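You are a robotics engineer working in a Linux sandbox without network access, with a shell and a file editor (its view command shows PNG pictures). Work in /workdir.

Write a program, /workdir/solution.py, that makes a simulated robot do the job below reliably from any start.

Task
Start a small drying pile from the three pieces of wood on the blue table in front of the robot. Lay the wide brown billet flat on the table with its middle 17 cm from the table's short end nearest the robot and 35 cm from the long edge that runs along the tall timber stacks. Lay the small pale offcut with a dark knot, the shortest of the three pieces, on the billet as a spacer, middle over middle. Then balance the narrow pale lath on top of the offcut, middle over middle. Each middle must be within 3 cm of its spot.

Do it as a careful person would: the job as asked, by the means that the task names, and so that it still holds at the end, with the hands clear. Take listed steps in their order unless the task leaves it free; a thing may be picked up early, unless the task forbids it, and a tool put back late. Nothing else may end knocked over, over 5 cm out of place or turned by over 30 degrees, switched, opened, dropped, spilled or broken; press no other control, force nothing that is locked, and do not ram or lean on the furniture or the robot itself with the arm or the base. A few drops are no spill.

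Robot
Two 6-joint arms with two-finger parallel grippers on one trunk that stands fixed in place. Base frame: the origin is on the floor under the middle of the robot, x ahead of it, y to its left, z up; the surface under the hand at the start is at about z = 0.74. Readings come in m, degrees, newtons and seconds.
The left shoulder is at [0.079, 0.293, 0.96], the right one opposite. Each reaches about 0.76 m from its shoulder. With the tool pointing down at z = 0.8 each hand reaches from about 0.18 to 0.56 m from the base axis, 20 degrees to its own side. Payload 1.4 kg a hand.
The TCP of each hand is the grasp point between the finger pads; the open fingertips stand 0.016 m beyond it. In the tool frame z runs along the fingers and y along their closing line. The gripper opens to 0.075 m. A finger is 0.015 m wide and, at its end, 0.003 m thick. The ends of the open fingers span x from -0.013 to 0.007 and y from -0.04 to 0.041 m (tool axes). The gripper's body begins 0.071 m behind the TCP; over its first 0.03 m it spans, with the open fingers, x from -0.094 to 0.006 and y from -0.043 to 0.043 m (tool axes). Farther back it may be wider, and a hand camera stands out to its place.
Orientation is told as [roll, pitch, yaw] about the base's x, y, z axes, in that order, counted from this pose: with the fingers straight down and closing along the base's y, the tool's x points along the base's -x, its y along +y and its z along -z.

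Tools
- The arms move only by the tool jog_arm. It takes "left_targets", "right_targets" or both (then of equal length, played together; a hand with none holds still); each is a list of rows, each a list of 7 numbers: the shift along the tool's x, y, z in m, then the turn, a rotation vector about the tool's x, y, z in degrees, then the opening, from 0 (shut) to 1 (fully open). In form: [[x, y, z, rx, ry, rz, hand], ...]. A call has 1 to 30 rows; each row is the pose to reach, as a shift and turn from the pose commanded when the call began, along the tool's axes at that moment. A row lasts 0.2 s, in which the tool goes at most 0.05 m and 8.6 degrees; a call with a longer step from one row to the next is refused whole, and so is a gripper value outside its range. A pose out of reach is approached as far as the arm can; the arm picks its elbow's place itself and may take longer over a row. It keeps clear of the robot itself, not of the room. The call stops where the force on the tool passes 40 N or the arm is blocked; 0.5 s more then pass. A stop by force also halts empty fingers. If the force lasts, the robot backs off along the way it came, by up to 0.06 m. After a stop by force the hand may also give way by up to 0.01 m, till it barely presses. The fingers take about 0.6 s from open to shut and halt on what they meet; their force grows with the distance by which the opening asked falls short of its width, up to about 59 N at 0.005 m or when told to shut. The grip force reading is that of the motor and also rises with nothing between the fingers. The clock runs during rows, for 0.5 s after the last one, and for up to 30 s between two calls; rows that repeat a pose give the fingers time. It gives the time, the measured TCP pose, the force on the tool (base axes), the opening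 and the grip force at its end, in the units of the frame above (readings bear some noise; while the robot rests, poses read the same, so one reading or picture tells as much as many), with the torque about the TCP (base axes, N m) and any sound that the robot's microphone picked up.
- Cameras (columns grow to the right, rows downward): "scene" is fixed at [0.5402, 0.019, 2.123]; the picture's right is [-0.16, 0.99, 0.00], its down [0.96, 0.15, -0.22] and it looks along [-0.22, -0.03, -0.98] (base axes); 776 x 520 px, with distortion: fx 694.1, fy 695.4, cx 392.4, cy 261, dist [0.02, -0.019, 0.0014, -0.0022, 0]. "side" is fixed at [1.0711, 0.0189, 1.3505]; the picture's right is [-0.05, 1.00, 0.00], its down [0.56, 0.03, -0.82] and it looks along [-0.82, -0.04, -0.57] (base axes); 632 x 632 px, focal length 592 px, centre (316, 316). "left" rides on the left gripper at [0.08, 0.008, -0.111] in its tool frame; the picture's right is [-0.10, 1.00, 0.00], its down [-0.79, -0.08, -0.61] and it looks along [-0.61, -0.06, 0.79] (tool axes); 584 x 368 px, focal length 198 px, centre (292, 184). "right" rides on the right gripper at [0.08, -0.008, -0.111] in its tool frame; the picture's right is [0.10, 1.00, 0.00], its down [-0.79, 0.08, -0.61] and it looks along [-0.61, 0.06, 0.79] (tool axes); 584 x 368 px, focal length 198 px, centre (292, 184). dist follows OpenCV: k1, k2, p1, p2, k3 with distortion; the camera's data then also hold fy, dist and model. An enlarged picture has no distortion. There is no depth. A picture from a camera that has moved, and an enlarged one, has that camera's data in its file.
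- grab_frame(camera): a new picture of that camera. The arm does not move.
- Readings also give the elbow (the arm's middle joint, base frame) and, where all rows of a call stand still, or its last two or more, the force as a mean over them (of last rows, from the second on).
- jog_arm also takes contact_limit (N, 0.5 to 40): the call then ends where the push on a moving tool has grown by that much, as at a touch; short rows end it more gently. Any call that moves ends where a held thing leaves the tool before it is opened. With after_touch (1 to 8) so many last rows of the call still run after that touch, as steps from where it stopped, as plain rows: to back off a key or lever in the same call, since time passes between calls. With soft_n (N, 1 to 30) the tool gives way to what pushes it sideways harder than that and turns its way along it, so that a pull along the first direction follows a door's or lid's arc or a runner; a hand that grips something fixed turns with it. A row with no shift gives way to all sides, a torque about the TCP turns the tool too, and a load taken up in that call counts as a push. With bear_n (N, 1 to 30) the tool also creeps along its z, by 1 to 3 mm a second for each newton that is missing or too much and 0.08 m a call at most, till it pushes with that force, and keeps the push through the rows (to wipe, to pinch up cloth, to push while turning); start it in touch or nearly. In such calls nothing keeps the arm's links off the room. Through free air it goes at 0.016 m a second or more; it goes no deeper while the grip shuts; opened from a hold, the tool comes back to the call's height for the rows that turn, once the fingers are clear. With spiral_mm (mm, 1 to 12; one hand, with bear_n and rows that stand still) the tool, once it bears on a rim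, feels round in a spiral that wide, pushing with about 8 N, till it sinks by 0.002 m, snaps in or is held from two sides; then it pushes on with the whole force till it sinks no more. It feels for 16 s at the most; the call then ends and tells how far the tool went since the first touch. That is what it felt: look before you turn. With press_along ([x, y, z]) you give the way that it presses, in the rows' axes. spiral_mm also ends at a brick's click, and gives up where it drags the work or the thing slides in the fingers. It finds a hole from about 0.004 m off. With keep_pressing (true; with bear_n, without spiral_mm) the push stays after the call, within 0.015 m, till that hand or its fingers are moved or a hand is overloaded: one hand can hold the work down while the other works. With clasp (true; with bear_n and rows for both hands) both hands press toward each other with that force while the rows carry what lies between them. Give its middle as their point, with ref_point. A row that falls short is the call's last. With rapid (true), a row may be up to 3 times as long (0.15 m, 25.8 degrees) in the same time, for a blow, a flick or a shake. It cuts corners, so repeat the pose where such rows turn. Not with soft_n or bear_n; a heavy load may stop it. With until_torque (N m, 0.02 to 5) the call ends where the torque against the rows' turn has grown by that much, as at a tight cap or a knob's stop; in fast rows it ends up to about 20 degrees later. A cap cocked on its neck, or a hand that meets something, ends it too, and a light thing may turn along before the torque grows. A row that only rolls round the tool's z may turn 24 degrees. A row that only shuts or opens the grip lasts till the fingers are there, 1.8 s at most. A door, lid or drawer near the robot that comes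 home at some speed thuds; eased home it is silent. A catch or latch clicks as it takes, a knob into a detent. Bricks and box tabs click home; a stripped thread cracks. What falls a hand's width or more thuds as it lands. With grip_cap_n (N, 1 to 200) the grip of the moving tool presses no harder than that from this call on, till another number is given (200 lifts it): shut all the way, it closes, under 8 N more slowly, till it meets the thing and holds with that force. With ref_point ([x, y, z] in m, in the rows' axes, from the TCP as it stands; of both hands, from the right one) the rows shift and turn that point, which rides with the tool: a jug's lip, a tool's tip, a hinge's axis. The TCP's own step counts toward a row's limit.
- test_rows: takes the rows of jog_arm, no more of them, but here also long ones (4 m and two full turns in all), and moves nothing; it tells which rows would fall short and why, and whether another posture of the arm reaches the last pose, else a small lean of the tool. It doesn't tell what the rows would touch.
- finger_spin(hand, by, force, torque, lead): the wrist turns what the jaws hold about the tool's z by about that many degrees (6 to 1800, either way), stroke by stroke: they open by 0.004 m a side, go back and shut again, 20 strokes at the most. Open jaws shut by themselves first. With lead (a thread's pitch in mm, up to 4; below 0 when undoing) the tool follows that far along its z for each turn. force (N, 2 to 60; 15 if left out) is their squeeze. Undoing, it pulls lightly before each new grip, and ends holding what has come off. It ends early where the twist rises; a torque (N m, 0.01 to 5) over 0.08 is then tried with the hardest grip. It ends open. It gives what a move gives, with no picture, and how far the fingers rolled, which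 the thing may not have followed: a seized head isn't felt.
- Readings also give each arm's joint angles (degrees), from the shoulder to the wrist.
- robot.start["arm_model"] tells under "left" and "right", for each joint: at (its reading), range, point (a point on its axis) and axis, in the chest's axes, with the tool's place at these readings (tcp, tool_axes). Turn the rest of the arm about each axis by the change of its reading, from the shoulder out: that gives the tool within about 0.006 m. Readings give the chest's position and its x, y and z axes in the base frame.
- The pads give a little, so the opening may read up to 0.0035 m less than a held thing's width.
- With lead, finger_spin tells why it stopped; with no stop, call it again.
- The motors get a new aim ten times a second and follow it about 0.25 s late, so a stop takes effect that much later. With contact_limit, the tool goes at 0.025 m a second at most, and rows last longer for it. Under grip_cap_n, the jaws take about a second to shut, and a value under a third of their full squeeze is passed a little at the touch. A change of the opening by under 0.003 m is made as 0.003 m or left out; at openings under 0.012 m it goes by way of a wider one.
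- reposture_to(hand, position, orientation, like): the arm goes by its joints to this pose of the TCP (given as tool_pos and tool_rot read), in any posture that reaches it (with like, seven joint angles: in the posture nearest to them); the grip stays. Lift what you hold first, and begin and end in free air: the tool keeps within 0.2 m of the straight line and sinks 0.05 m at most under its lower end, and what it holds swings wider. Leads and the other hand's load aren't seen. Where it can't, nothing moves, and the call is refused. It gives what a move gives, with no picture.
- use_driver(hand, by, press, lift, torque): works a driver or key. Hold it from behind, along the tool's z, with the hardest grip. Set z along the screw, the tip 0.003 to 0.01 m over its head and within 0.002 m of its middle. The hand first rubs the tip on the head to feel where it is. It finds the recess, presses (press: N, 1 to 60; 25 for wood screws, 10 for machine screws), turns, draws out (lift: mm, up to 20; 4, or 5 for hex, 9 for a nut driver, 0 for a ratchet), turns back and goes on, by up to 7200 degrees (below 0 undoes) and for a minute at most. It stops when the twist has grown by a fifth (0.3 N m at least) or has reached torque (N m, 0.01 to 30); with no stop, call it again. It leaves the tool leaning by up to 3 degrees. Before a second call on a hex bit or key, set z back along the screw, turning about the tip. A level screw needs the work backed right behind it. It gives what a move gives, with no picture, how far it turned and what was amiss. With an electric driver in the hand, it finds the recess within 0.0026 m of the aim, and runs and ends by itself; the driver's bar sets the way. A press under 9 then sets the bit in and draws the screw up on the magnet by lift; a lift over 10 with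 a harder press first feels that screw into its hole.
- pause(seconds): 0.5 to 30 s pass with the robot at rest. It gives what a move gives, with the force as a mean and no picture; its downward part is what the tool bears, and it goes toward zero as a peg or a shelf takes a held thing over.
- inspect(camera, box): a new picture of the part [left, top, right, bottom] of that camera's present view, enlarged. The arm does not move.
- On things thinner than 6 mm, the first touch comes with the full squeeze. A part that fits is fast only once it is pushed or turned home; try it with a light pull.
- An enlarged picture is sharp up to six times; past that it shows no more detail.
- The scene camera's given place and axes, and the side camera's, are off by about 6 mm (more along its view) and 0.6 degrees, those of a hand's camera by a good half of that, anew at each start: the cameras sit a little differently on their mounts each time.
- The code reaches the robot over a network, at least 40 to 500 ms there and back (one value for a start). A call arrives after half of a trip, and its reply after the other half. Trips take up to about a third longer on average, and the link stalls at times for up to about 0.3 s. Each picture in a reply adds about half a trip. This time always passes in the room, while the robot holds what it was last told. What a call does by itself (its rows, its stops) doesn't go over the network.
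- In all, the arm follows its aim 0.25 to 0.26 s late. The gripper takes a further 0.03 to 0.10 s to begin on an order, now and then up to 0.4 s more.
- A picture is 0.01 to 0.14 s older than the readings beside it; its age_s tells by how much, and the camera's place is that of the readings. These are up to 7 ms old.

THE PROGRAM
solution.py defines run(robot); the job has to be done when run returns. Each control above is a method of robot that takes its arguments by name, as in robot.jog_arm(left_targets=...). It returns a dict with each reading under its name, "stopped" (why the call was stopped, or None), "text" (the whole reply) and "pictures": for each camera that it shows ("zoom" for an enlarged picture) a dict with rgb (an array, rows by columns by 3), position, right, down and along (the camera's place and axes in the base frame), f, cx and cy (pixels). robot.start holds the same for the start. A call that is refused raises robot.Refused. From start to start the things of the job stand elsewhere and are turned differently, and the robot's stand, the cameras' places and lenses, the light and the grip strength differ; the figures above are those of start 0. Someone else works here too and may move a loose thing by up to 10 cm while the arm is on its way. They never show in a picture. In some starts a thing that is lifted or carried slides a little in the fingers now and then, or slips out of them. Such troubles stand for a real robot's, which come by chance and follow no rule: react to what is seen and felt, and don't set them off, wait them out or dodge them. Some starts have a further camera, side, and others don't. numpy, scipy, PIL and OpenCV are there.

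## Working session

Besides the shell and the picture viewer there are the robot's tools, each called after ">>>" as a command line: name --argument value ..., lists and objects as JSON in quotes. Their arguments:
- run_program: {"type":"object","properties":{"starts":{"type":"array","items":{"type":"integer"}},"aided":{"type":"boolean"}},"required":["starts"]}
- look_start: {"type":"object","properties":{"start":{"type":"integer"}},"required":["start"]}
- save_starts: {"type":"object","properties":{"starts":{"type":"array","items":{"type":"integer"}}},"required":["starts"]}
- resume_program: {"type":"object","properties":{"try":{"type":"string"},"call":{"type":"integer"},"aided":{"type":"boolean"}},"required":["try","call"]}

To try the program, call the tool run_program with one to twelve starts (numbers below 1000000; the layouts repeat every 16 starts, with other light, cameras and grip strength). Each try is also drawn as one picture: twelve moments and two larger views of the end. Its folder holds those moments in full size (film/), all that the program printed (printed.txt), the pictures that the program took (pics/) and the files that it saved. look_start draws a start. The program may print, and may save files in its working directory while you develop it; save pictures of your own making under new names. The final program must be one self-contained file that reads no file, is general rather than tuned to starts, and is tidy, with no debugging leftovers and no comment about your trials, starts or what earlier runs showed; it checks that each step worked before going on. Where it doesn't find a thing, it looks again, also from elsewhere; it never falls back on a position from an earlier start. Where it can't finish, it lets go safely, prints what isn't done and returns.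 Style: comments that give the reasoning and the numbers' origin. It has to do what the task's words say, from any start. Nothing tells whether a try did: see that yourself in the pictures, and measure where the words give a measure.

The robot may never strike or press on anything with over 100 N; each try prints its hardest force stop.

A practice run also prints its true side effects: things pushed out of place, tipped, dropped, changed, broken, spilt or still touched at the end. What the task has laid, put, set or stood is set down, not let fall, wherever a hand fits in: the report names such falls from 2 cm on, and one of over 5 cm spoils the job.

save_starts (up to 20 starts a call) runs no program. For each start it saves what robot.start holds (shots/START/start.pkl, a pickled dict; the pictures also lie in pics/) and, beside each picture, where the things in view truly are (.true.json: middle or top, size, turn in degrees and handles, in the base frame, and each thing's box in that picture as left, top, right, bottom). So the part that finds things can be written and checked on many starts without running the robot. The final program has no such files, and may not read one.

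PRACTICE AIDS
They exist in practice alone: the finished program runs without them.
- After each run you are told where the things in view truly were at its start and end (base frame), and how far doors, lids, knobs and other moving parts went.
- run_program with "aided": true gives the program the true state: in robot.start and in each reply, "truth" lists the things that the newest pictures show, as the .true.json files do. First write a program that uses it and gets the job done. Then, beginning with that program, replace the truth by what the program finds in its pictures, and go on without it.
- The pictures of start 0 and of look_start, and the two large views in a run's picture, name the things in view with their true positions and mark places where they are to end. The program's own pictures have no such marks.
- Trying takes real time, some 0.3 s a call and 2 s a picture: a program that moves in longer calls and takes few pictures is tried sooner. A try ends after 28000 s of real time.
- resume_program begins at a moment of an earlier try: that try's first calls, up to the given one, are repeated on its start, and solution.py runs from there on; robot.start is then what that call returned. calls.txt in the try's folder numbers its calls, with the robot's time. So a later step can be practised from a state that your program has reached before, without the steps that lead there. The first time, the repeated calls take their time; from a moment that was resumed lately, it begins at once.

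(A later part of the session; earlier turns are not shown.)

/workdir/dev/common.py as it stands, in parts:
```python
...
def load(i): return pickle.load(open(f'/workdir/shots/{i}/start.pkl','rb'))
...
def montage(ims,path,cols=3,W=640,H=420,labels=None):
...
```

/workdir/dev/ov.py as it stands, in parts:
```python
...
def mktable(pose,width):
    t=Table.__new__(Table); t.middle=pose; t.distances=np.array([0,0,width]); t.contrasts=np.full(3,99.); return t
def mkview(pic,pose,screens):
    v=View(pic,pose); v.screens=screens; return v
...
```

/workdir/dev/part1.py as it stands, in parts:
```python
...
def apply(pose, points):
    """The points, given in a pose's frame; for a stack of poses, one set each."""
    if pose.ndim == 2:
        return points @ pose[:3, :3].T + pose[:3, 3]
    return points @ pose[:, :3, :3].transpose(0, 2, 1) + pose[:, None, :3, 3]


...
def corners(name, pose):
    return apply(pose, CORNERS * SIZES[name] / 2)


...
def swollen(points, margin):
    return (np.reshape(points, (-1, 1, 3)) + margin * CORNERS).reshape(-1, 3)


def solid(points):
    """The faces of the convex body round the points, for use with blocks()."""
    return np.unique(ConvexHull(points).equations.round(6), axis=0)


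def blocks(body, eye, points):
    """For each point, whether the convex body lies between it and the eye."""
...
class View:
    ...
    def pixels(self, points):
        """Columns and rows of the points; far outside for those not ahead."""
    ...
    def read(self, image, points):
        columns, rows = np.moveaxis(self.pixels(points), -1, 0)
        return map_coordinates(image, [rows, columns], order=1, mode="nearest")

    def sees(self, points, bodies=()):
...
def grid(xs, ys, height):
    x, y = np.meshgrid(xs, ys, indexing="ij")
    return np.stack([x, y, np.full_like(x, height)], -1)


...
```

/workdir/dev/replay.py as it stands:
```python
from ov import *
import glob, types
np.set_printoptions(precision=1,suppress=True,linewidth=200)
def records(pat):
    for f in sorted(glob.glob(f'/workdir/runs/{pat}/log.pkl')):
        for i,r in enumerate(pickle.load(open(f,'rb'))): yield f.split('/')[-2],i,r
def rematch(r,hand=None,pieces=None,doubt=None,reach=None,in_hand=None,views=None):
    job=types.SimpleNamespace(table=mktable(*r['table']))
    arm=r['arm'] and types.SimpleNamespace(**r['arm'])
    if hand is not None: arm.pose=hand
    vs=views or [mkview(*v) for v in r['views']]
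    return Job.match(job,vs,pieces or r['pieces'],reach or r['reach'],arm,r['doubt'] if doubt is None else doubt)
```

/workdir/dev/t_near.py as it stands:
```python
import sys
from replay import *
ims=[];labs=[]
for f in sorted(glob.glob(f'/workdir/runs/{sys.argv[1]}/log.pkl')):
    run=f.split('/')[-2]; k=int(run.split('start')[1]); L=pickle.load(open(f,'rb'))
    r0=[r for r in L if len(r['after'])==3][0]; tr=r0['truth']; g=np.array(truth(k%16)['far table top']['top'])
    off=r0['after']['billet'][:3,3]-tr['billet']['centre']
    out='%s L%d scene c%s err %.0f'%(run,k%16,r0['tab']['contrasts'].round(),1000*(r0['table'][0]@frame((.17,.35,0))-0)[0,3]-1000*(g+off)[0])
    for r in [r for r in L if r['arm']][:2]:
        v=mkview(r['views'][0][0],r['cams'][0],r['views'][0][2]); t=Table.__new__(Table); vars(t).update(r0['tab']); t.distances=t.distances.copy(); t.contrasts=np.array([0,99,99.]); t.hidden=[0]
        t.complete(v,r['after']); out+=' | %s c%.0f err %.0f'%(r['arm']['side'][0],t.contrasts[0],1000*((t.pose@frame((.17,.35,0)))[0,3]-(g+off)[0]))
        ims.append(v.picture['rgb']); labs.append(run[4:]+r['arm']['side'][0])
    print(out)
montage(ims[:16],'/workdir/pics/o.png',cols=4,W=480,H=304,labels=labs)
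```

>>> run_program --starts '[14009,14001,16001,16009,16017,16025,16033,16041,16000,16002,16003,16004]' --aided true

```text
start 14009: the program ran to its end; ended at 34 s after 11 calls; force stops 0; side effects: none; picture: runs/020_start14009/film.png
truly, at the start (base frame, m): wide wooden billet middle [0.186, -0.086, 0.749], turned 180.0 degrees; far table top top [0.32, -0.08, 0.74], turned 90.0 degrees; wooden offcut middle [0.332, 0.193, 0.751], turned 90.0 degrees; short pale lath middle [0.346, -0.366, 0.751], turned 90.0 degrees
truly, at the end (base frame, m): wide wooden billet middle [0.186, -0.086, 0.749], turned 180.0 degrees; far table top top [0.32, -0.08, 0.74], turned 90.0 degrees; wooden offcut middle [0.332, 0.193, 0.751], turned 90.0 degrees; short pale lath middle [0.346, -0.366, 0.751], turned 90.0 degrees
The pile stands.
clock 34.1

start 14001: the program ran to its end; ended at 34 s after 11 calls; force stops 0; side effects: none; picture: runs/020_start14001/film.png
truly, at the start (base frame, m): wide wooden billet middle [0.311, 0.023, 0.749], turned 180.0 degrees; far table top top [0.32, -0.08, 0.74], turned 90.0 degrees; wooden offcut middle [0.464, 0.176, 0.751], turned 90.0 degrees; short pale lath middle [0.456, -0.27, 0.751], turned 90.0 degrees
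truly, at the end (base frame, m): wide wooden billet middle [0.311, 0.023, 0.749], turned 180.0 degrees; far table top top [0.32, -0.08, 0.74], turned 90.0 degrees; wooden offcut middle [0.464, 0.176, 0.751], turned 90.0 degrees; short pale lath middle [0.456, -0.27, 0.751], turned 90.0 degrees
The pile stands.
clock 34.4

start 16001: the program ran to its end; ended at 35 s after 11 calls; force stops 0; side effects: none; picture: runs/020_start16001/film.png
truly, at the start (base frame, m): wide wooden billet middle [0.311, 0.023, 0.749], turned 180.0 degrees; far table top top [0.32, -0.08, 0.74], turned 90.0 degrees; wooden offcut middle [0.464, 0.176, 0.751], turned 90.0 degrees; short pale lath middle [0.456, -0.27, 0.751], turned 90.0 degrees
truly, at the end (base frame, m): wide wooden billet middle [0.311, 0.023, 0.749], turned 180.0 degrees; far table top top [0.32, -0.08, 0.74], turned 90.0 degrees; wooden offcut middle [0.464, 0.176, 0.751], turned 90.0 degrees; short pale lath middle [0.456, -0.27, 0.751], turned 90.0 degrees
The pile stands.
clock 35.2

start 16009: the program ran to its end; ended at 36 s after 11 calls; force stops 0; side effects: none; picture: runs/020_start16009/film.png
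truly, at the start (base frame, m): wide wooden billet middle [0.186, -0.086, 0.749], turned 180.0 degrees; far table top top [0.32, -0.08, 0.74], turned 90.0 degrees; wooden offcut middle [0.332, 0.193, 0.751], turned 90.0 degrees; short pale lath middle [0.346, -0.366, 0.751], turned 90.0 degrees
truly, at the end (base frame, m): wide wooden billet middle [0.186, -0.086, 0.749], turned 180.0 degrees; far table top top [0.32, -0.08, 0.74], turned 90.0 degrees; wooden offcut middle [0.332, 0.193, 0.751], turned 90.0 degrees; short pale lath middle [0.346, -0.366, 0.751], turned 90.0 degrees
The pile stands.
clock 35.6

start 16017: the program ran to its end; ended at 35 s after 11 calls; force stops 0; side effects: none; picture: runs/020_start16017/film.png
truly, at the start (base frame, m): wide wooden billet middle [0.311, 0.023, 0.749], turned 180.0 degrees; far table top top [0.32, -0.08, 0.74], turned 90.0 degrees; wooden offcut middle [0.464, 0.176, 0.751], turned 90.0 degrees; short pale lath middle [0.456, -0.27, 0.751], turned 90.0 degrees
truly, at the end (base frame, m): wide wooden billet middle [0.311, 0.023, 0.749], turned 180.0 degrees; far table top top [0.32, -0.08, 0.74], turned 90.0 degrees; wooden offcut middle [0.464, 0.176, 0.751], turned 90.0 degrees; short pale lath middle [0.456, -0.27, 0.751], turned 90.0 degrees
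The pile stands.
clock 35.0

start 16025: the program ran to its end; ended at 67 s after 28 calls; force stops 0; side effects: none; picture: runs/020_start16025/film.png
truly, at the start (base frame, m): wide wooden billet middle [0.186, -0.086, 0.749], turned 180.0 degrees; far table top top [0.32, -0.08, 0.74], turned 90.0 degrees; wooden offcut middle [0.332, 0.193, 0.751], turned 90.0 degrees; short pale lath middle [0.346, -0.366, 0.751], turned 90.0 degrees
truly, at the end (base frame, m): wide wooden billet middle [0.186, -0.086, 0.749], turned 180.0 degrees; far table top top [0.32, -0.08, 0.74], turned 90.0 degrees; wooden offcut middle [0.332, 0.193, 0.751], turned 90.0 degrees; short pale lath middle [0.346, -0.366, 0.751], turned 90.0 degrees
Setback: not where it should be: lath.
Setback: not where it should be: lath.
Setback: not where it should be: lath.
Not done: the billet and the offcut and the lath not laid.
clock 66.6

start 16033: the program ran to its end; ended at 34 s after 11 calls; force stops 0; side effects: none; picture: runs/020_start16033/film.png
truly, at the start (base frame, m): wide wooden billet middle [0.311, 0.023, 0.749], turned 180.0 degrees; far table top top [0.32, -0.08, 0.74], turned 90.0 degrees; wooden offcut middle [0.464, 0.176, 0.751], turned 90.0 degrees; short pale lath middle [0.456, -0.27, 0.751], turned 90.0 degrees
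truly, at the end (base frame, m): wide wooden billet middle [0.311, 0.023, 0.749], turned 180.0 degrees; far table top top [0.32, -0.08, 0.74], turned 90.0 degrees; wooden offcut middle [0.464, 0.176, 0.751], turned 90.0 degrees; short pale lath middle [0.456, -0.27, 0.751], turned 90.0 degrees
The pile stands.
clock 34.2

start 16041: the program ran to its end; ended at 37 s after 11 calls; force stops 0; side effects: none; picture: runs/020_start16041/film.png
truly, at the start (base frame, m): wide wooden billet middle [0.186, -0.086, 0.749], turned 180.0 degrees; far table top top [0.32, -0.08, 0.74], turned 90.0 degrees; wooden offcut middle [0.332, 0.193, 0.751], turned 90.0 degrees; short pale lath middle [0.346, -0.366, 0.751], turned 90.0 degrees
truly, at the end (base frame, m): wide wooden billet middle [0.186, -0.086, 0.749], turned 180.0 degrees; far table top top [0.32, -0.08, 0.74], turned 90.0 degrees; wooden offcut middle [0.332, 0.193, 0.751], turned 90.0 degrees; short pale lath middle [0.346, -0.366, 0.751], turned 90.0 degrees
The pile stands.
clock 36.9

start 16000: the program ran to its end; ended at 29 s after 11 calls; force stops 0; side effects: none; picture: runs/020_start16000/film.png
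truly, at the start (base frame, m): wide wooden billet middle [0.228, 0.066, 0.749], turned -180.0 degrees; far table top top [0.37, -0.03, 0.74], turned 90.0 degrees; wooden offcut middle [0.412, 0.29, 0.751], turned 90.0 degrees; short pale lath middle [0.44, -0.293, 0.751], turned 90.0 degrees
truly, at the end (base frame, m): wide wooden billet middle [0.228, 0.066, 0.749], turned -180.0 degrees; far table top top [0.37, -0.03, 0.74], turned 90.0 degrees; wooden offcut middle [0.412, 0.29, 0.751], turned 90.0 degrees; short pale lath middle [0.44, -0.293, 0.751], turned 90.0 degrees
The pile stands.
clock 28.7

start 16002: the program ran to its end; ended at 29 s after 11 calls; force stops 0; side effects: none; picture: runs/020_start16002/film.png
truly, at the start (base frame, m): wide wooden billet middle [0.271, -0.037, 0.749], turned 180.0 degrees; far table top top [0.37, -0.03, 0.74], turned 90.0 degrees; wooden offcut middle [0.341, 0.233, 0.751], turned 90.0 degrees; short pale lath middle [0.429, -0.297, 0.751], turned 90.0 degrees
truly, at the end (base frame, m): wide wooden billet middle [0.271, -0.037, 0.749], turned 180.0 degrees; far table top top [0.37, -0.03, 0.74], turned 90.0 degrees; wooden offcut middle [0.341, 0.233, 0.751], turned 90.0 degrees; short pale lath middle [0.429, -0.297, 0.751], turned 90.0 degrees
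The pile stands.
clock 29.2

start 16003: the program ran to its end; ended at 31 s after 11 calls; force stops 0; side effects: none; picture: runs/020_start16003/film.png
truly, at the start (base frame, m): wide wooden billet middle [0.235, -0.136, 0.749], turned 180.0 degrees; far table top top [0.37, -0.13, 0.74], turned 90.0 degrees; wooden offcut middle [0.261, 0.174, 0.751], turned 90.0 degrees; short pale lath middle [0.467, -0.302, 0.751], turned 90.0 degrees
truly, at the end (base frame, m): wide wooden billet middle [0.235, -0.136, 0.749], turned 180.0 degrees; far table top top [0.37, -0.13, 0.74], turned 90.0 degrees; wooden offcut middle [0.261, 0.174, 0.751], turned 90.0 degrees; short pale lath middle [0.467, -0.302, 0.751], turned 90.0 degrees
The pile stands.
clock 31.0

start 16004: the program ran to its end; ended at 33 s after 11 calls; force stops 0; side effects: none; picture: runs/020_start16004/film.png
truly, at the start (base frame, m): wide wooden billet middle [0.357, 0.035, 0.749], turned -180.0 degrees; far table top top [0.42, -0.03, 0.74], turned 90.0 degrees; wooden offcut middle [0.471, 0.266, 0.751], turned 90.0 degrees; short pale lath middle [0.538, -0.29, 0.751], turned 90.0 degrees
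truly, at the end (base frame, m): wide wooden billet middle [0.357, 0.035, 0.749], turned -180.0 degrees; far table top top [0.42, -0.03, 0.74], turned 90.0 degrees; wooden offcut middle [0.471, 0.266, 0.751], turned 90.0 degrees; short pale lath middle [0.538, -0.29, 0.751], turned 90.0 degrees
The pile stands.
clock 33.3
```

```bash
cd /workdir/dev; python3 t_near.py '020*'; grep -h "look#[12] " ../runs/020*/trace.txt | cut -c1-330
```

```text
020_start14001 L1 scene c[  0.  76. 101.] err 6 | l c0 err 6 | r c74 err 2
020_start14009 L9 scene c[  0.  73. 106.] err 20 | l c27 err -2 | r c0 err 20
020_start16000 L0 scene c[63. 52. 25.] err 3 | l c0 err 3 | r c31 err 1
020_start16001 L1 scene c[177.  49.  60.] err 3 | l c0 err 3 | r c66 err 6
020_start16002 L2 scene c[80. 72. 55.] err -3 | l c23 err 5 | r c30 err 1
020_start16003 L3 scene c[43. 63. 49.] err 1 | l c0 err 1 | r c11 err 3
020_start16004 L4 scene c[85. 57. 68.] err 2 | l c0 err 2 | r c11 err 2
020_start16009 L9 scene c[  0.  79. 110.] err 6 | l c27 err 3 | r c0 err 6
020_start16017 L1 scene c[  0.  64. 109.] err 7 | l c0 err 7 | r c72 err 4
020_start16025 L9 scene c[ 0. 93. 77.] err 8 | l c26 err 2 | r c0 err 8
020_start16033 L1 scene c[  0.  59. 106.] err 10 | l c0 err 10 | r c76 err 3
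020_start16041 L9 scene c[  0.  67. 126.] err 10 | l c28 err 2 | r c0 err 10
look#1 | b [310.4  14.8 749. ] [ 0.   0.  89.9] err [-0.6 -8.2  0. ] tilt 0 | o [464.6 168.5 751.5] [ 0.  -0.   0.2] err [ 0.6 -7.5  0.5] tilt 0 | l [ 455.7 -280.1  751. ] [-0. -0. -0.] err [ -0.3 -10.1   0. ] tilt 0 
look#2 l dhand [-1.2 -6.  -6.6] [ 0.8  1.4 -1.2] drift [-1.2 -6.  -6.6] [ 0.8  1.4 -1.2] | b [310.4  14.  749. ] [ 0.   0.  89.9] err [-0.6 -9.   0. ] tilt 0 | o [462.1 166.7 751.5] [ 0.  -0.  -0.2] err [-1.9 -9.3  0.5] tilt 0 | l [ 455.8 -280.2  751. ] [-0.  -0.  -0.1] err [ -0.2 -10.2   0. ] tilt 0 
look#1 | b [162.6 -88.8 749. ] [ 0.   0.  89.8] err [-23.4  -2.8  -0. ] tilt 0 | o [309.2 188.6 751.5] [ 0.  -0.  -0.8] err [-22.8  -4.4   0.5] tilt 0 | l [ 321.  -367.8  751. ] [-0.   0.  -0.1] err [-25.   -1.8   0. ] tilt 0 
look#2 l dhand [-18.3 -12.2  -1.9] [-1.2  1.6 -1.4] drift [-18.3 -12.2  -1.9] [-1.2  1.6 -1.4] | b [162.3 -89.1 749. ] [ 0.  -0.  89.8] err [-23.7  -3.1   0. ] tilt 0 | o [309.7 189.6 751.5] [ 0.   0.  -0.4] err [-22.3  -3.4   0.5] tilt 0 | l [ 320.9 -367.9  751. ] [-0.  0. -0.] err [-25.1  -1.9   0. ] tilt 0 
look#1 | b [235.   66.8 749. ] [ 0.   0.  89.5] err [7.  0.8 0. ] tilt 0 | o [420.6 289.7 751.5] [ 0. -0. -2.] err [ 8.6 -0.3  0.5] tilt 0 | l [ 443.4 -290.9  751. ] [-0.  -0.  -0.6] err [ 3.4  2.1 -0. ] tilt 0 
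look#2 l dhand [ 9.  -1.3 -2. ] [ 0.5 -3.8 -3.3] drift [ 9.  -1.3 -2. ] [ 0.5 -3.8 -3.3] | b [234.7  68.3 749. ] [-0.  -0.  89.5] err [6.7 2.3 0. ] tilt 0 | o [420.2 290.4 751.5] [ 0.   0.  -1.1] err [8.2 0.4 0.5] tilt 0 | l [ 443.4 -291.   751. ] [-0.  -0.  -0.6] err [ 3.4  2.  -0. ] tilt 0 
look#1 | b [327.4  31.4 749. ] [ 0.   0.  89.8] err [16.4  8.4  0. ] tilt 0 | o [481.4 182.9 751.5] [ 0.   0.  -0.1] err [17.4  6.9  0.5] tilt 0 | l [ 471.6 -263.2  751. ] [-0.  -0.  -0.5] err [15.6  6.8  0. ] tilt 0 
look#2 l dhand [10.8  7.7 -3.6] [ 1.2  0.2 -1. ] drift [10.8  7.7 -3.6] [ 1.2  0.2 -1. ] | b [327.4  31.6 749. ] [ 0.   0.  89.8] err [16.4  8.6 -0. ] tilt 0 | o [480.8 182.7 751.5] [-0.  -0.  -0.4] err [16.8  6.7  0.5] tilt 0 | l [ 471.5 -263.3  751. ] [-0.  -0.  -0.6] err [15.5  6.7  0. ] tilt 0 
look#1 | b [277.6 -46.5 749. ] [-0.   0.  90.2] err [ 6.6 -9.5  0. ] tilt 0 | o [346.5 224.5 751.5] [ 0.  -0.  -0.2] err [ 5.5 -8.5  0.5] tilt 0 | l [ 438.8 -309.9  751. ] [-0.  -0.   0.2] err [  9.8 -12.9   0. ] tilt 0 
look#2 l dhand [ 0.9 -2.3 -3.6] [-0.1 -0.2 -2.9] drift [ 0.9 -2.3 -3.6] [-0.1 -0.2 -2.9] | b [277.6 -46.2 749. ] [-0.  -0.  90.2] err [ 6.6 -9.2  0. ] tilt 0 | o [346.5 224.6 751.5] [ 0. -0. -0.] err [ 5.5 -8.4  0.5] tilt 0 | l [ 439.1 -310.   751. ] [-0.  -0.   0.2] err [ 10.1 -13.    0. ] tilt 0 
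look#1 | b [ 227.6 -148.   749. ] [ 0.   0.  89.8] err [ -7.4 -12.    0. ] tilt 0 | o [255.2 162.5 751.5] [-0.   0.   0.3] err [ -5.8 -11.5   0.5] tilt 0 | l [ 459.7 -314.7  751. ] [-0. -0. -0.] err [ -7.3 -12.7   0. ] tilt 0 
look#2 l dhand [-7.3 -9.  -8. ] [-0.5  1.4 -3.3] drift [-7.3 -9.  -8. ] [-0.5  1.4 -3.3] | b [ 227.6 -148.1  749. ] [-0.  -0.  89.8] err [ -7.4 -12.1   0. ] tilt 0 | o [255.  162.6 751.5] [-0. -0. -0.] err [ -6.  -11.4   0.5] tilt 0 | l [ 460.1 -314.8  751. ] [-0. -0. -0.] err [ -6.9 -12.8  -0. ] tilt 0 
look#1 | b [348.2  31.4 749. ] [ 0.  -0.  90.7] err [-8.8 -3.6  0. ] tilt 0 | o [460.8 267.  751.5] [ 0.  -0.   0.6] err [-10.2   1.    0.5] tilt 0 | l [ 535.1 -292.7  751. ] [-0.   0.   0.7] err [-2.9 -2.7  0. ] tilt 0 
look#2 l dhand [-4.1 -8.1  2.1] [-0.3 -1.9 -1.7] drift [-4.1 -8.1  2.1] [-0.3 -1.9 -1.7] | b [348.4  32.3 749. ] [ 0.  -0.  90.6] err [-8.6 -2.7  0. ] tilt 0 | o [460.2 266.7 751.5] [0.  0.  0.8] err [-10.8   0.7   0.5] tilt 0 | l [ 534.9 -292.8  751. ] [-0.   0.   0.7] err [-3.1 -2.8  0. ] tilt 0 
look#1 | b [184.4 -96.7 749. ] [ 0.   0.  90.8] err [ -1.6 -10.7  -0. ] tilt 0 | o [326.  183.6 751.5] [ 0.  -0.   0.3] err [-6.  -9.4  0.5] tilt 0 | l [ 347.7 -372.7  751. ] [0.  0.  0.8] err [ 1.7 -6.7  0. ] tilt 0 
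look#2 l dhand [ -8.  -14.3  -3. ] [-2.4  0.8 -0.1] drift [ -8.  -14.3  -3. ] [-2.4  0.8 -0.1] | b [184.3 -96.8 749. ] [ 0.   0.  90.8] err [ -1.7 -10.8  -0. ] tilt 0 | o [326.  184.5 751.5] [0.  0.  0.4] err [-6.  -8.5  0.5] tilt 0 | l [ 347.5 -372.8  751. ] [0.  0.  0.9] err [ 1.5 -6.8  0. ] tilt 0 
look#1 | b [310.1  25.3 749. ] [ 0.  -0.  90.2] err [-0.9  2.3  0. ] tilt 0 | o [463.1 179.4 751.5] [0.  0.  0.1] err [-0.9  3.4  0.5] tilt 0 | l [ 456.7 -268.5  751. ] [-0.   0.   0.2] err [0.7 1.5 0. ] tilt 0 
look#2 l dhand [-2.   3.9 -2.1] [ 0.9  2.3 -0.8] drift [-2.   3.9 -2.1] [ 0.9  2.3 -0.8] | b [310.2  24.8 749. ] [-0.  -0.  90.2] err [-0.8  1.8  0. ] tilt 0 | o [462.9 179.3 751.5] [0. 0. 0.] err [-1.1  3.3  0.5] tilt 0 | l [ 456.6 -268.6  751. ] [-0.   0.   0.3] err [ 0.6  1.4 -0. ] tilt 0 
look#1 | b [179.9 -91.6 749. ] [-0.  -0.  89.7] err [-6.1 -5.6 -0. ] tilt 0 | o [327.2 186.2 751.5] [0.  0.  0.5] err [-4.8 -6.8  0.5] tilt 0 | l [ 338.3 -369.6  751. ] [-0.  -0.  -0.2] err [-7.7 -3.6 -0. ] tilt 0 
look#2 l dhand [ -5.7 -11.3  -2.6] [-2.2  0.4 -0.8] drift [ -5.7 -11.3  -2.6] [-2.2  0.4 -0.8] | b [179.9 -91.9 749. ] [ 0.  -0.  89.7] err [-6.1 -5.9 -0. ] tilt 0 | o [326.8 187.1 751.5] [ 0.   0.  -0.1] err [-5.2 -5.9  0.5] tilt 0 | l [ 338.3 -369.6  751. ] [-0.  -0.  -0.2] err [-7.7 -3.6 -0. ] tilt 0 
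look#1 | b [312.   26.5 749. ] [ 0.  -0.  90.9] err [1.  3.5 0. ] tilt 0 | o [463.7 183.  751.5] [ 0.  -0.   0.5] err [-0.3  7.   0.5] tilt 0 | l [ 461.8 -265.7  751. ] [-0.  -0.   0.8] err [5.8 4.3 0. ] tilt 0 
look#2 l dhand [-2.   7.6 -0.8] [ 1.3  2.1 -0.4] drift [-2.   7.6 -0.8] [ 1.3  2.1 -0.4] | b [312.   27.5 749. ] [ 0.  -0.  90.9] err [1.  4.5 0. ] tilt 0 | o [463.4 183.1 751.5] [ 0.  -0.   0.6] err [-0.6  7.1  0.5] tilt 0 | l [ 462.2 -265.8  751. ] [-0.  -0.   0.8] err [6.2 4.2 0. ] tilt 0 
look#1 | b [186.1 -87.4 749. ] [-0.  -0.  89.9] err [ 0.1 -1.4  0. ] tilt 0 | o [333.8 193.6 751.5] [ 0.  -0.  -0.2] err [1.8 0.6 0.5] tilt 0 | l [ 348.3 -369.1  751. ] [-0.   0.   0.1] err [ 2.3 -3.1  0. ] tilt 0 
look#2 l dhand [ 2.4 -2.8 -2.1] [-2.4  0.6 -1. ] drift [ 2.4 -2.8 -2.1] [-2.4  0.6 -1. ] | b [186.1 -87.2 749. ] [-0.   0.  89.9] err [ 0.1 -1.2  0. ] tilt 0 | o [333.7 194.1 751.5] [ 0.   0.  -0.3] err [1.7 1.1 0.5] tilt 0 | l [ 348.  -369.2  751. ] [-0.  0.  0.] err [ 2.  -3.2  0. ] tilt 0 
```

```bash
cd /workdir/dev; cut -c1-400 ../runs/020_start16025/trace.txt | head -12; sed -n 20,50p ov.py; cp /workdir/pics/o.png /workdir/pics/a.png; python3 ov.py 020_start16025 3:0 3:1
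```

```text
   jog 5.9 l 15 [ 13.5 513.1  11.7] [-0.7  0.1 29.8  1. ]  -> [257.8 528.1 930.4] [0.5, 0.4, -29.6] F [-3.5, -2.4, -1.4] w 0.0749 0.0   
   jog 8.2 r 8 [ 100.4 -209.5   29.4] [  0.2   0.4 -29.5   1. ]  -> [ 257.8 -530.   931.8] [-0.1, 0.1, 29.9] F [-2.1, 1.9, -0.4] w 0.0749 0.1   
look#0 
look#1 | b [179.9 -91.6 749. ] [-0.  -0.  89.7] err [-6.1 -5.6 -0. ] tilt 0 | o [327.2 186.2 751.5] [0.  0.  0.5] err [-4.8 -6.8  0.5] tilt 0 | l [ 338.3 -369.6  751. ] [-0.  -0.  -0.2] err [-7.7 -3.6 -0. ] tilt 0 
   jog 21.9 l 10 [-216.2 -173.7  -22.6] [ 0.2 -0.6 60.4  1. ]  -> [359.1 269.1 952.5] [0.4, -0.9, -90.0] F [-2.5, 1.3, -1.7] w 0.0749 0.0   
look#2 l dhand [ -5.7 -11.3  -2.6] [-2.2  0.4 -0.8] drift [ -5.7 -11.3  -2.6] [-2.2  0.4 -0.8] | b [179.9 -91.9 749. ] [ 0.  -0.  89.7] err [-6.1 -5.9 -0. ] tilt 0 | o [326.8 187.1 751.5] [ 0.   0.  -0.1] err [-5.2 -5.9  0.5] tilt 0 | l [ 338.3 -369.6  751. ] [-0.  -0.  -0.2] err [-7.7 -3.6 -0. ] tilt 0 
   jog 26.0 l 11 [271.9 -93.9  14.7] [ -1.6   2.9 -60.7   1. ]  -> [266.8 543.5 934.3] [2.1, 1.0, -29.9] F [-1.2, -2.9, -0.5] w 0.0749 0.1   
   jog 32.0 r 10 [-218.2  174.4  -18.9] [ -0.   -0.1 -60.1   1. ]  -> [ 360.4 -269.7  948.4] [-0.2, -0.5, 89.7] F [-7.0, -1.0, -3.9] w 0.0749 0.1   
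look#3 r dhand [-3.7  0.9  3.7] [ 1.4  1.3 -0. ] drift [-3.7  0.9  3.7] [ 1.4  1.3 -0. ] | b [179.9 -91.1 749. ] [ 0.  -0.  89.8] err [-6.1 -5.1 -0. ] tilt 0 | o [326.7 186.2 751.5] [ 0.   0.  -0.3] err [-5.3 -6.8  0.5] tilt 0 | l [ 338.3 -371.7  751. ] [-0.  -0.   0.1] err [-7.7 -5.7 -0. ] tilt 0 ASTRAY [set(), {'lath'}]
   jog 36.2 r 11 [258.4  99.7  16.3] [ 0.1  0.4 59.9  1. ]  -> [ 259.5 -528.7  932. ] [-0.2, 0.3, 30.5] F [-2.6, 2.6, 0.5] w 0.0749 0.1   
look#4 | b [179.9 -91.9 749. ] [ 0.  -0.  89.7] err [-6.1 -5.9 -0. ] tilt 0 | o [326.7 186.3 751.5] [ 0.   0.  -0.3] err [-5.3 -6.7  0.5] tilt 0 | l [ 338.1 -369.7  751. ] [-0.  -0.  -0.2] err [-7.9 -3.7 -0. ] tilt 0 
   jog 39.6 l 10 [-216.1 -177.   -28.6] [-0.1 -0.2 59.3  1. ]  -> [367.2 281.4 950.9] [0.6, 2.0, -88.8] F [-3.5, 1.6, -1.5] w 0.0749 0.0   
        e=Edges(v,n,P,tb,0.004); close=abs(e.misses(v.pose,P[n]))<3*e.noise
        info[n]=(len(close),int(close.sum()),bool(e.absent))
        loc,_=silhouette(n,P[n],v.eye)
        for p in (v.pixels(apply(P[n],loc))+.5)*sc:
            if abs(p).max()<5000: cv2.circle(im,tuple(int(x) for x in p),1,(255,0,0),-1)
        for p in (v.pixels(apply(P[n],e.local[close]))+.5)*sc: cv2.circle(im,tuple(int(x) for x in p),1,(0,255,0),-1)
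    if pic['rgb'].shape[1]>700:
        c=v.pixels(np.array([[0.42,tb.pose[1,3]+.34,.74]]))[0]*sc; x0=int(max(0,c[0]-230*sc)); y0=int(max(0,c[1]-150*sc))
        im=im[y0:y0+300*sc,x0:x0+460*sc]
    return im,info
if __name__=='__main__':
    L=pickle.load(open(f'/workdir/runs/{sys.argv[1]}/log.pkl','rb')); ims=[];lab=[]
    for a in sys.argv[2:]:
        i,*ks=a.split(':'); rec=L[int(i)]
        for k in ([int(x) for x in ks] or range(len(rec['views']))):
            im,info=overlay(rec,k); ims.append(im); lab.append(f'{i}:{k}'); print(i,k,info,rec['astray'])
    montage(ims,'/workdir/pics/o.png',cols=2,W=800,H=510,labels=lab)
3 0 {'billet': (48, 48, False), 'offcut': (21, 21, False), 'lath': (57, 57, False)} [set(), {'lath'}]
3 1 {'billet': (95, 95, False), 'offcut': (64, 64, False), 'lath': (0, 0, True)} [set(), {'lath'}]
```

View /workdir/pics/o.png

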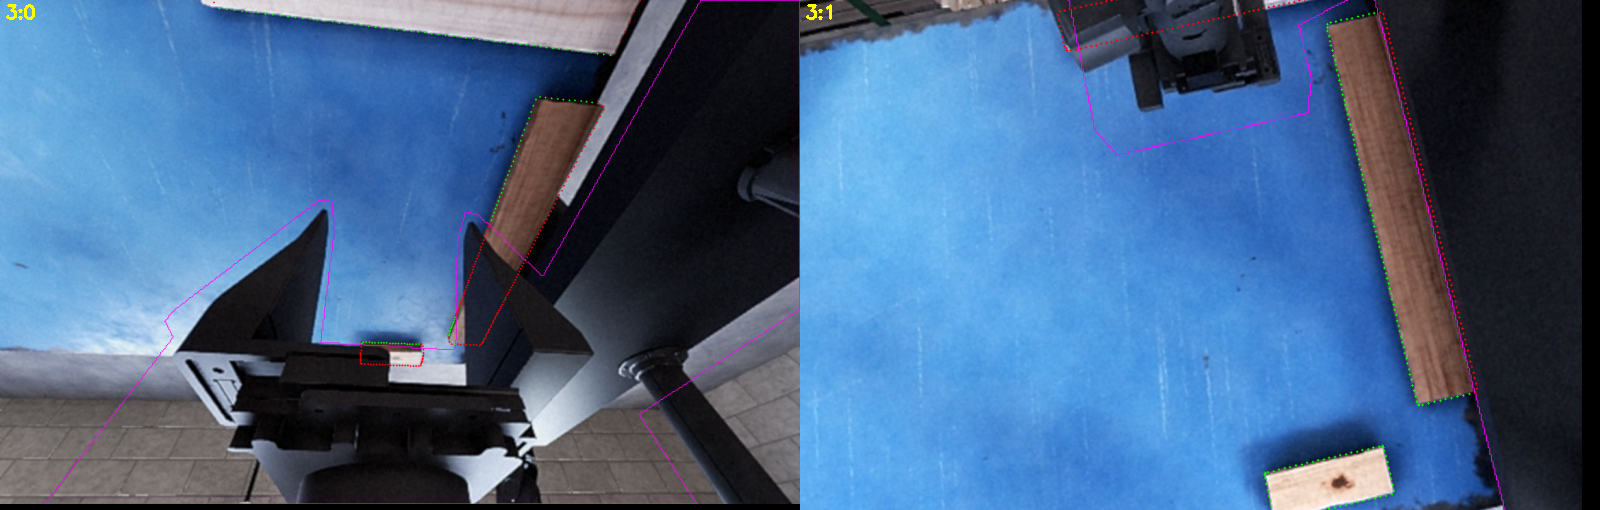

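View /workdir/pics/a.png

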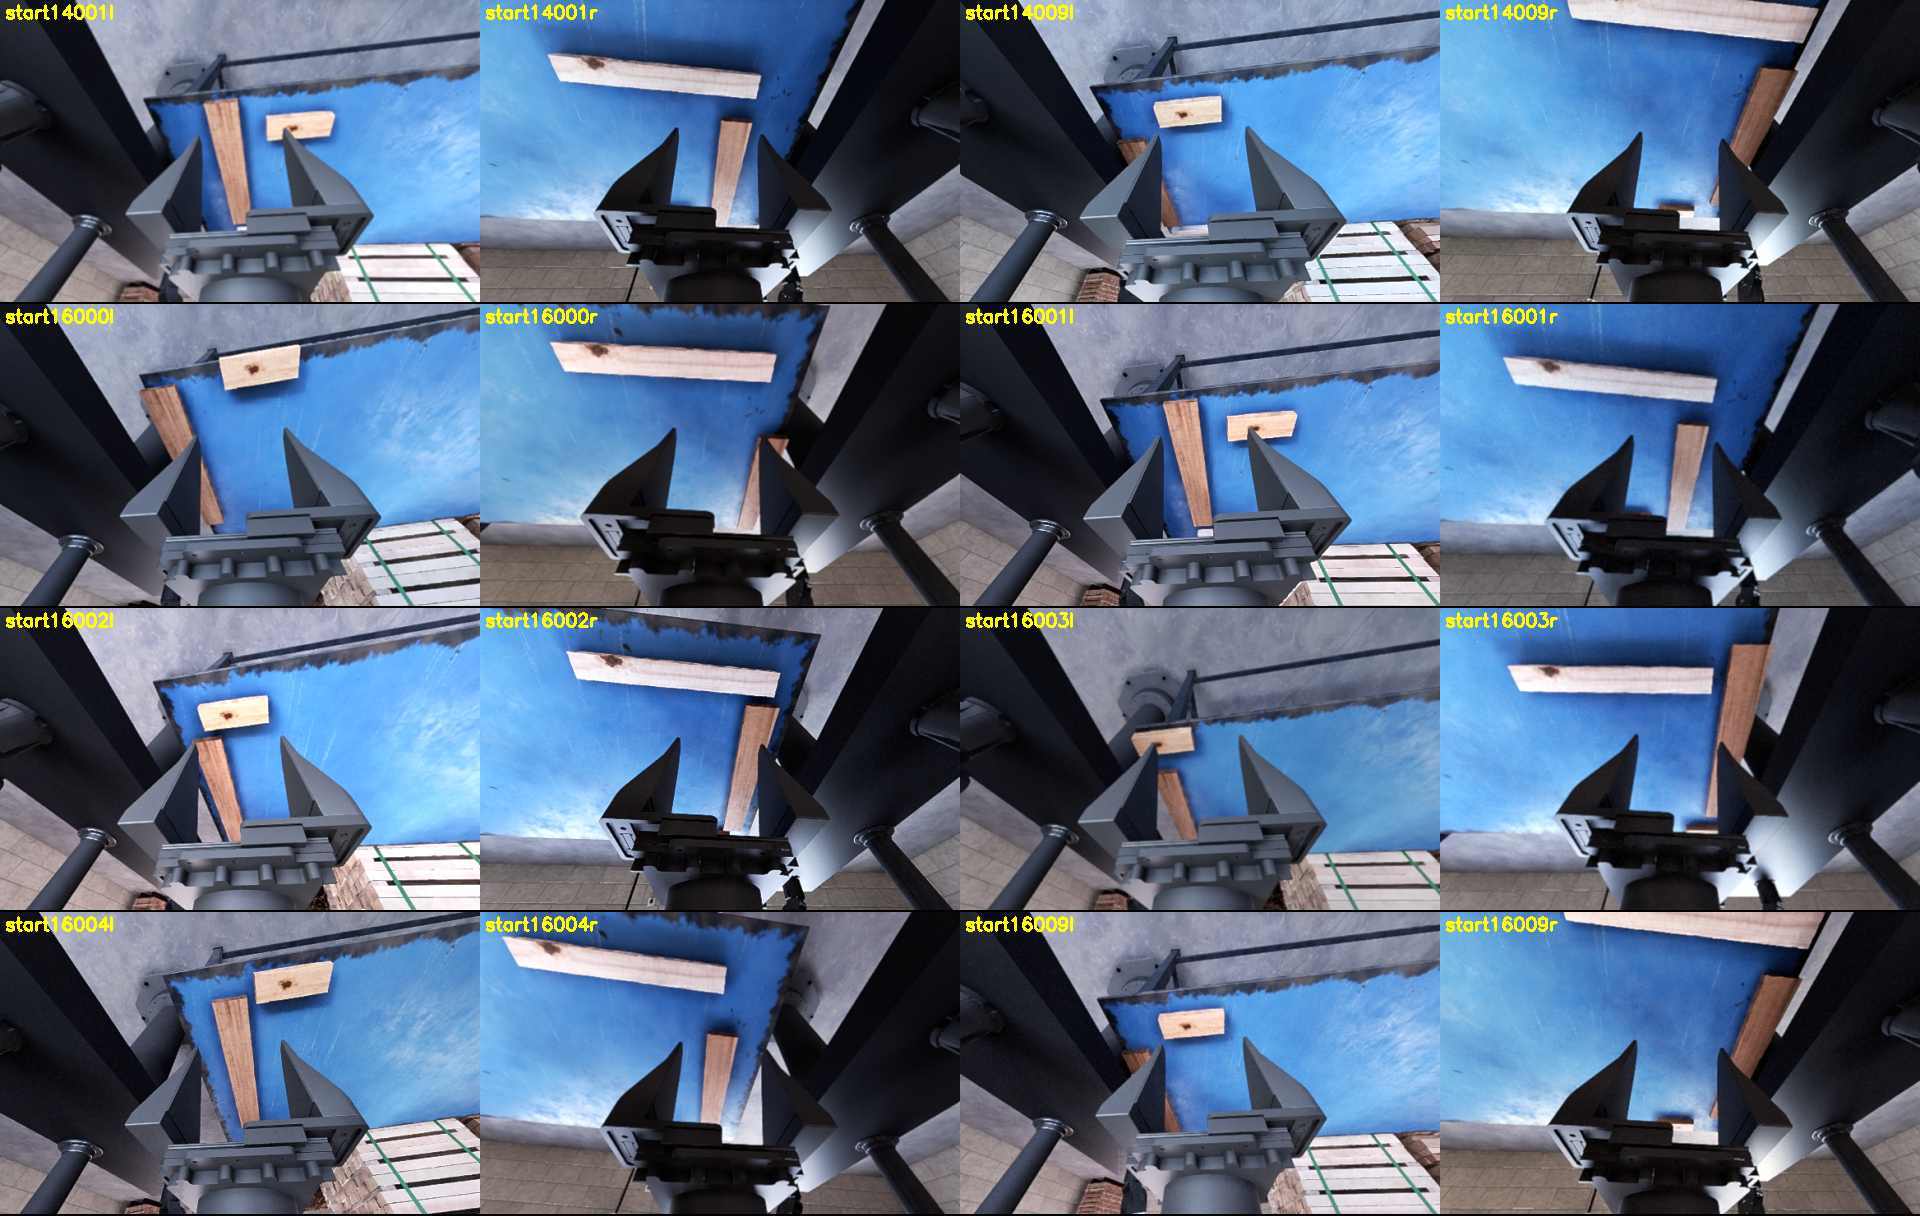

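```bash
cd /workdir/dev; cat > t_arm.py <<'EOF'
import sys
from replay import *
res=[]
for run,i,r in records(sys.argv[1]):
    if not r['arm']: continue
    pic,_,screens=r['views'][1]; v=mkview(pic,r['cams'][1],screens); tb=mktable(*r['table'])
    pts=apply(tb.pose,grid(np.arange(.05,.75,.004),np.arange(.05,tb.width-.05,.004),0))
    bodies=[solid(swollen(corners(n,p),.008)) for n,p in r['after'].items()]
    bad=v.sees(pts,bodies)&((v.read(v.warmth,pts)>-.35)|(v.read(v.rgb[...,2],pts)<50))
    bad=cv2.morphologyEx(bad.astype(np.uint8),cv2.MORPH_OPEN,np.ones((2,2)))
    res.append((int(bad.sum()),run,i))
res.sort(reverse=True); print(len(res),[sum(x[0]>t for x in res) for t in (0,10,30,60,100)]); 
seen=set(); ims=[];lab=[]
for n,run,i in res:
    if run in seen: continue
    seen.add(run); r=pickle.load(open(f'/workdir/runs/{run}/log.pkl','rb'))[i]
    if r['astray']: continue
    pic,_,screens=r['views'][1]; im=pic['rgb'].copy(); v=mkview(pic,r['cams'][1],screens)
    H,W=im.shape[:2]; uv=np.stack(np.meshgrid(np.arange(W),np.arange(H)),-1).reshape(-1,2)
    d=np.c_[(uv[:,0]+.5-pic['cx'])/pic['f'],(uv[:,1]+.5-pic['cy'])/pic['f'],np.ones(len(uv))]*3
    m=np.zeros(len(uv),bool)
    for b in screens: m|=blocks(b,np.zeros(3),d)
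    cv2.drawContours(im,cv2.findContours(m.reshape(H,W).astype(np.uint8),cv2.RETR_LIST,cv2.CHAIN_APPROX_NONE)[0],-1,(255,0,255),1)
    c=v.pixels(r['hand'][None,:3,3]+[0,0,.15])[0].astype(int); x0=max(0,c[0]-170); y0=max(0,c[1]-140)
    ims.append(im[y0:y0+280,x0:x0+340]); lab.append(f'{run[4:]}:{i} {n}')
    if len(ims)==12: break
montage(ims,'/workdir/pics/o.png',cols=4,W=440,H=362,labels=lab)
EOF
python3 t_arm.py '0[12][0459]*'
```

```text
Traceback (most recent call last):
  File "/workdir/dev/t_arm.py", line 6, in <module>
    pic,_,screens=r['views'][1]; v=mkview(pic,r['cams'][1],screens); tb=mktable(*r['table'])
                  ~~~~~~~~~~^^^
IndexError: list index out of range
```

View /workdir/pics/o.png

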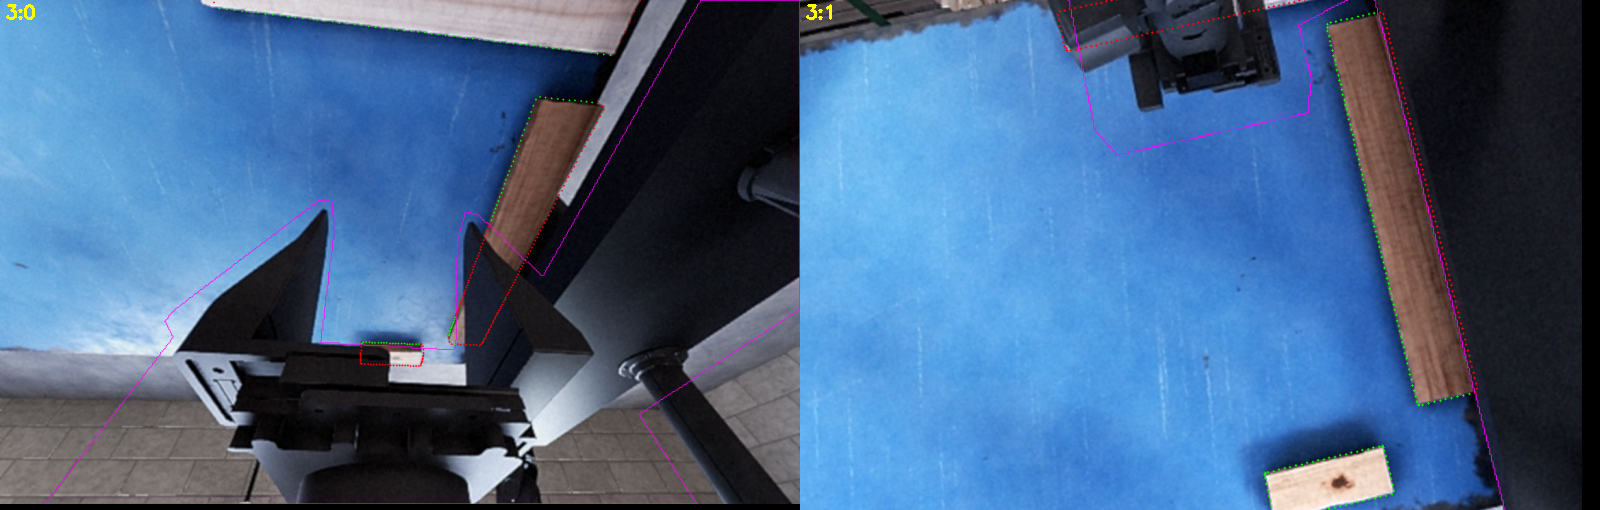

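```bash
cd /workdir/dev; sed -i "s/if not r\['arm'\]: continue/if not r['arm'] or len(r['views'])<2: continue/" t_arm.py; python3 t_arm.py '01[459]*' 
```

```text
584 [136, 82, 28, 6, 1]
```

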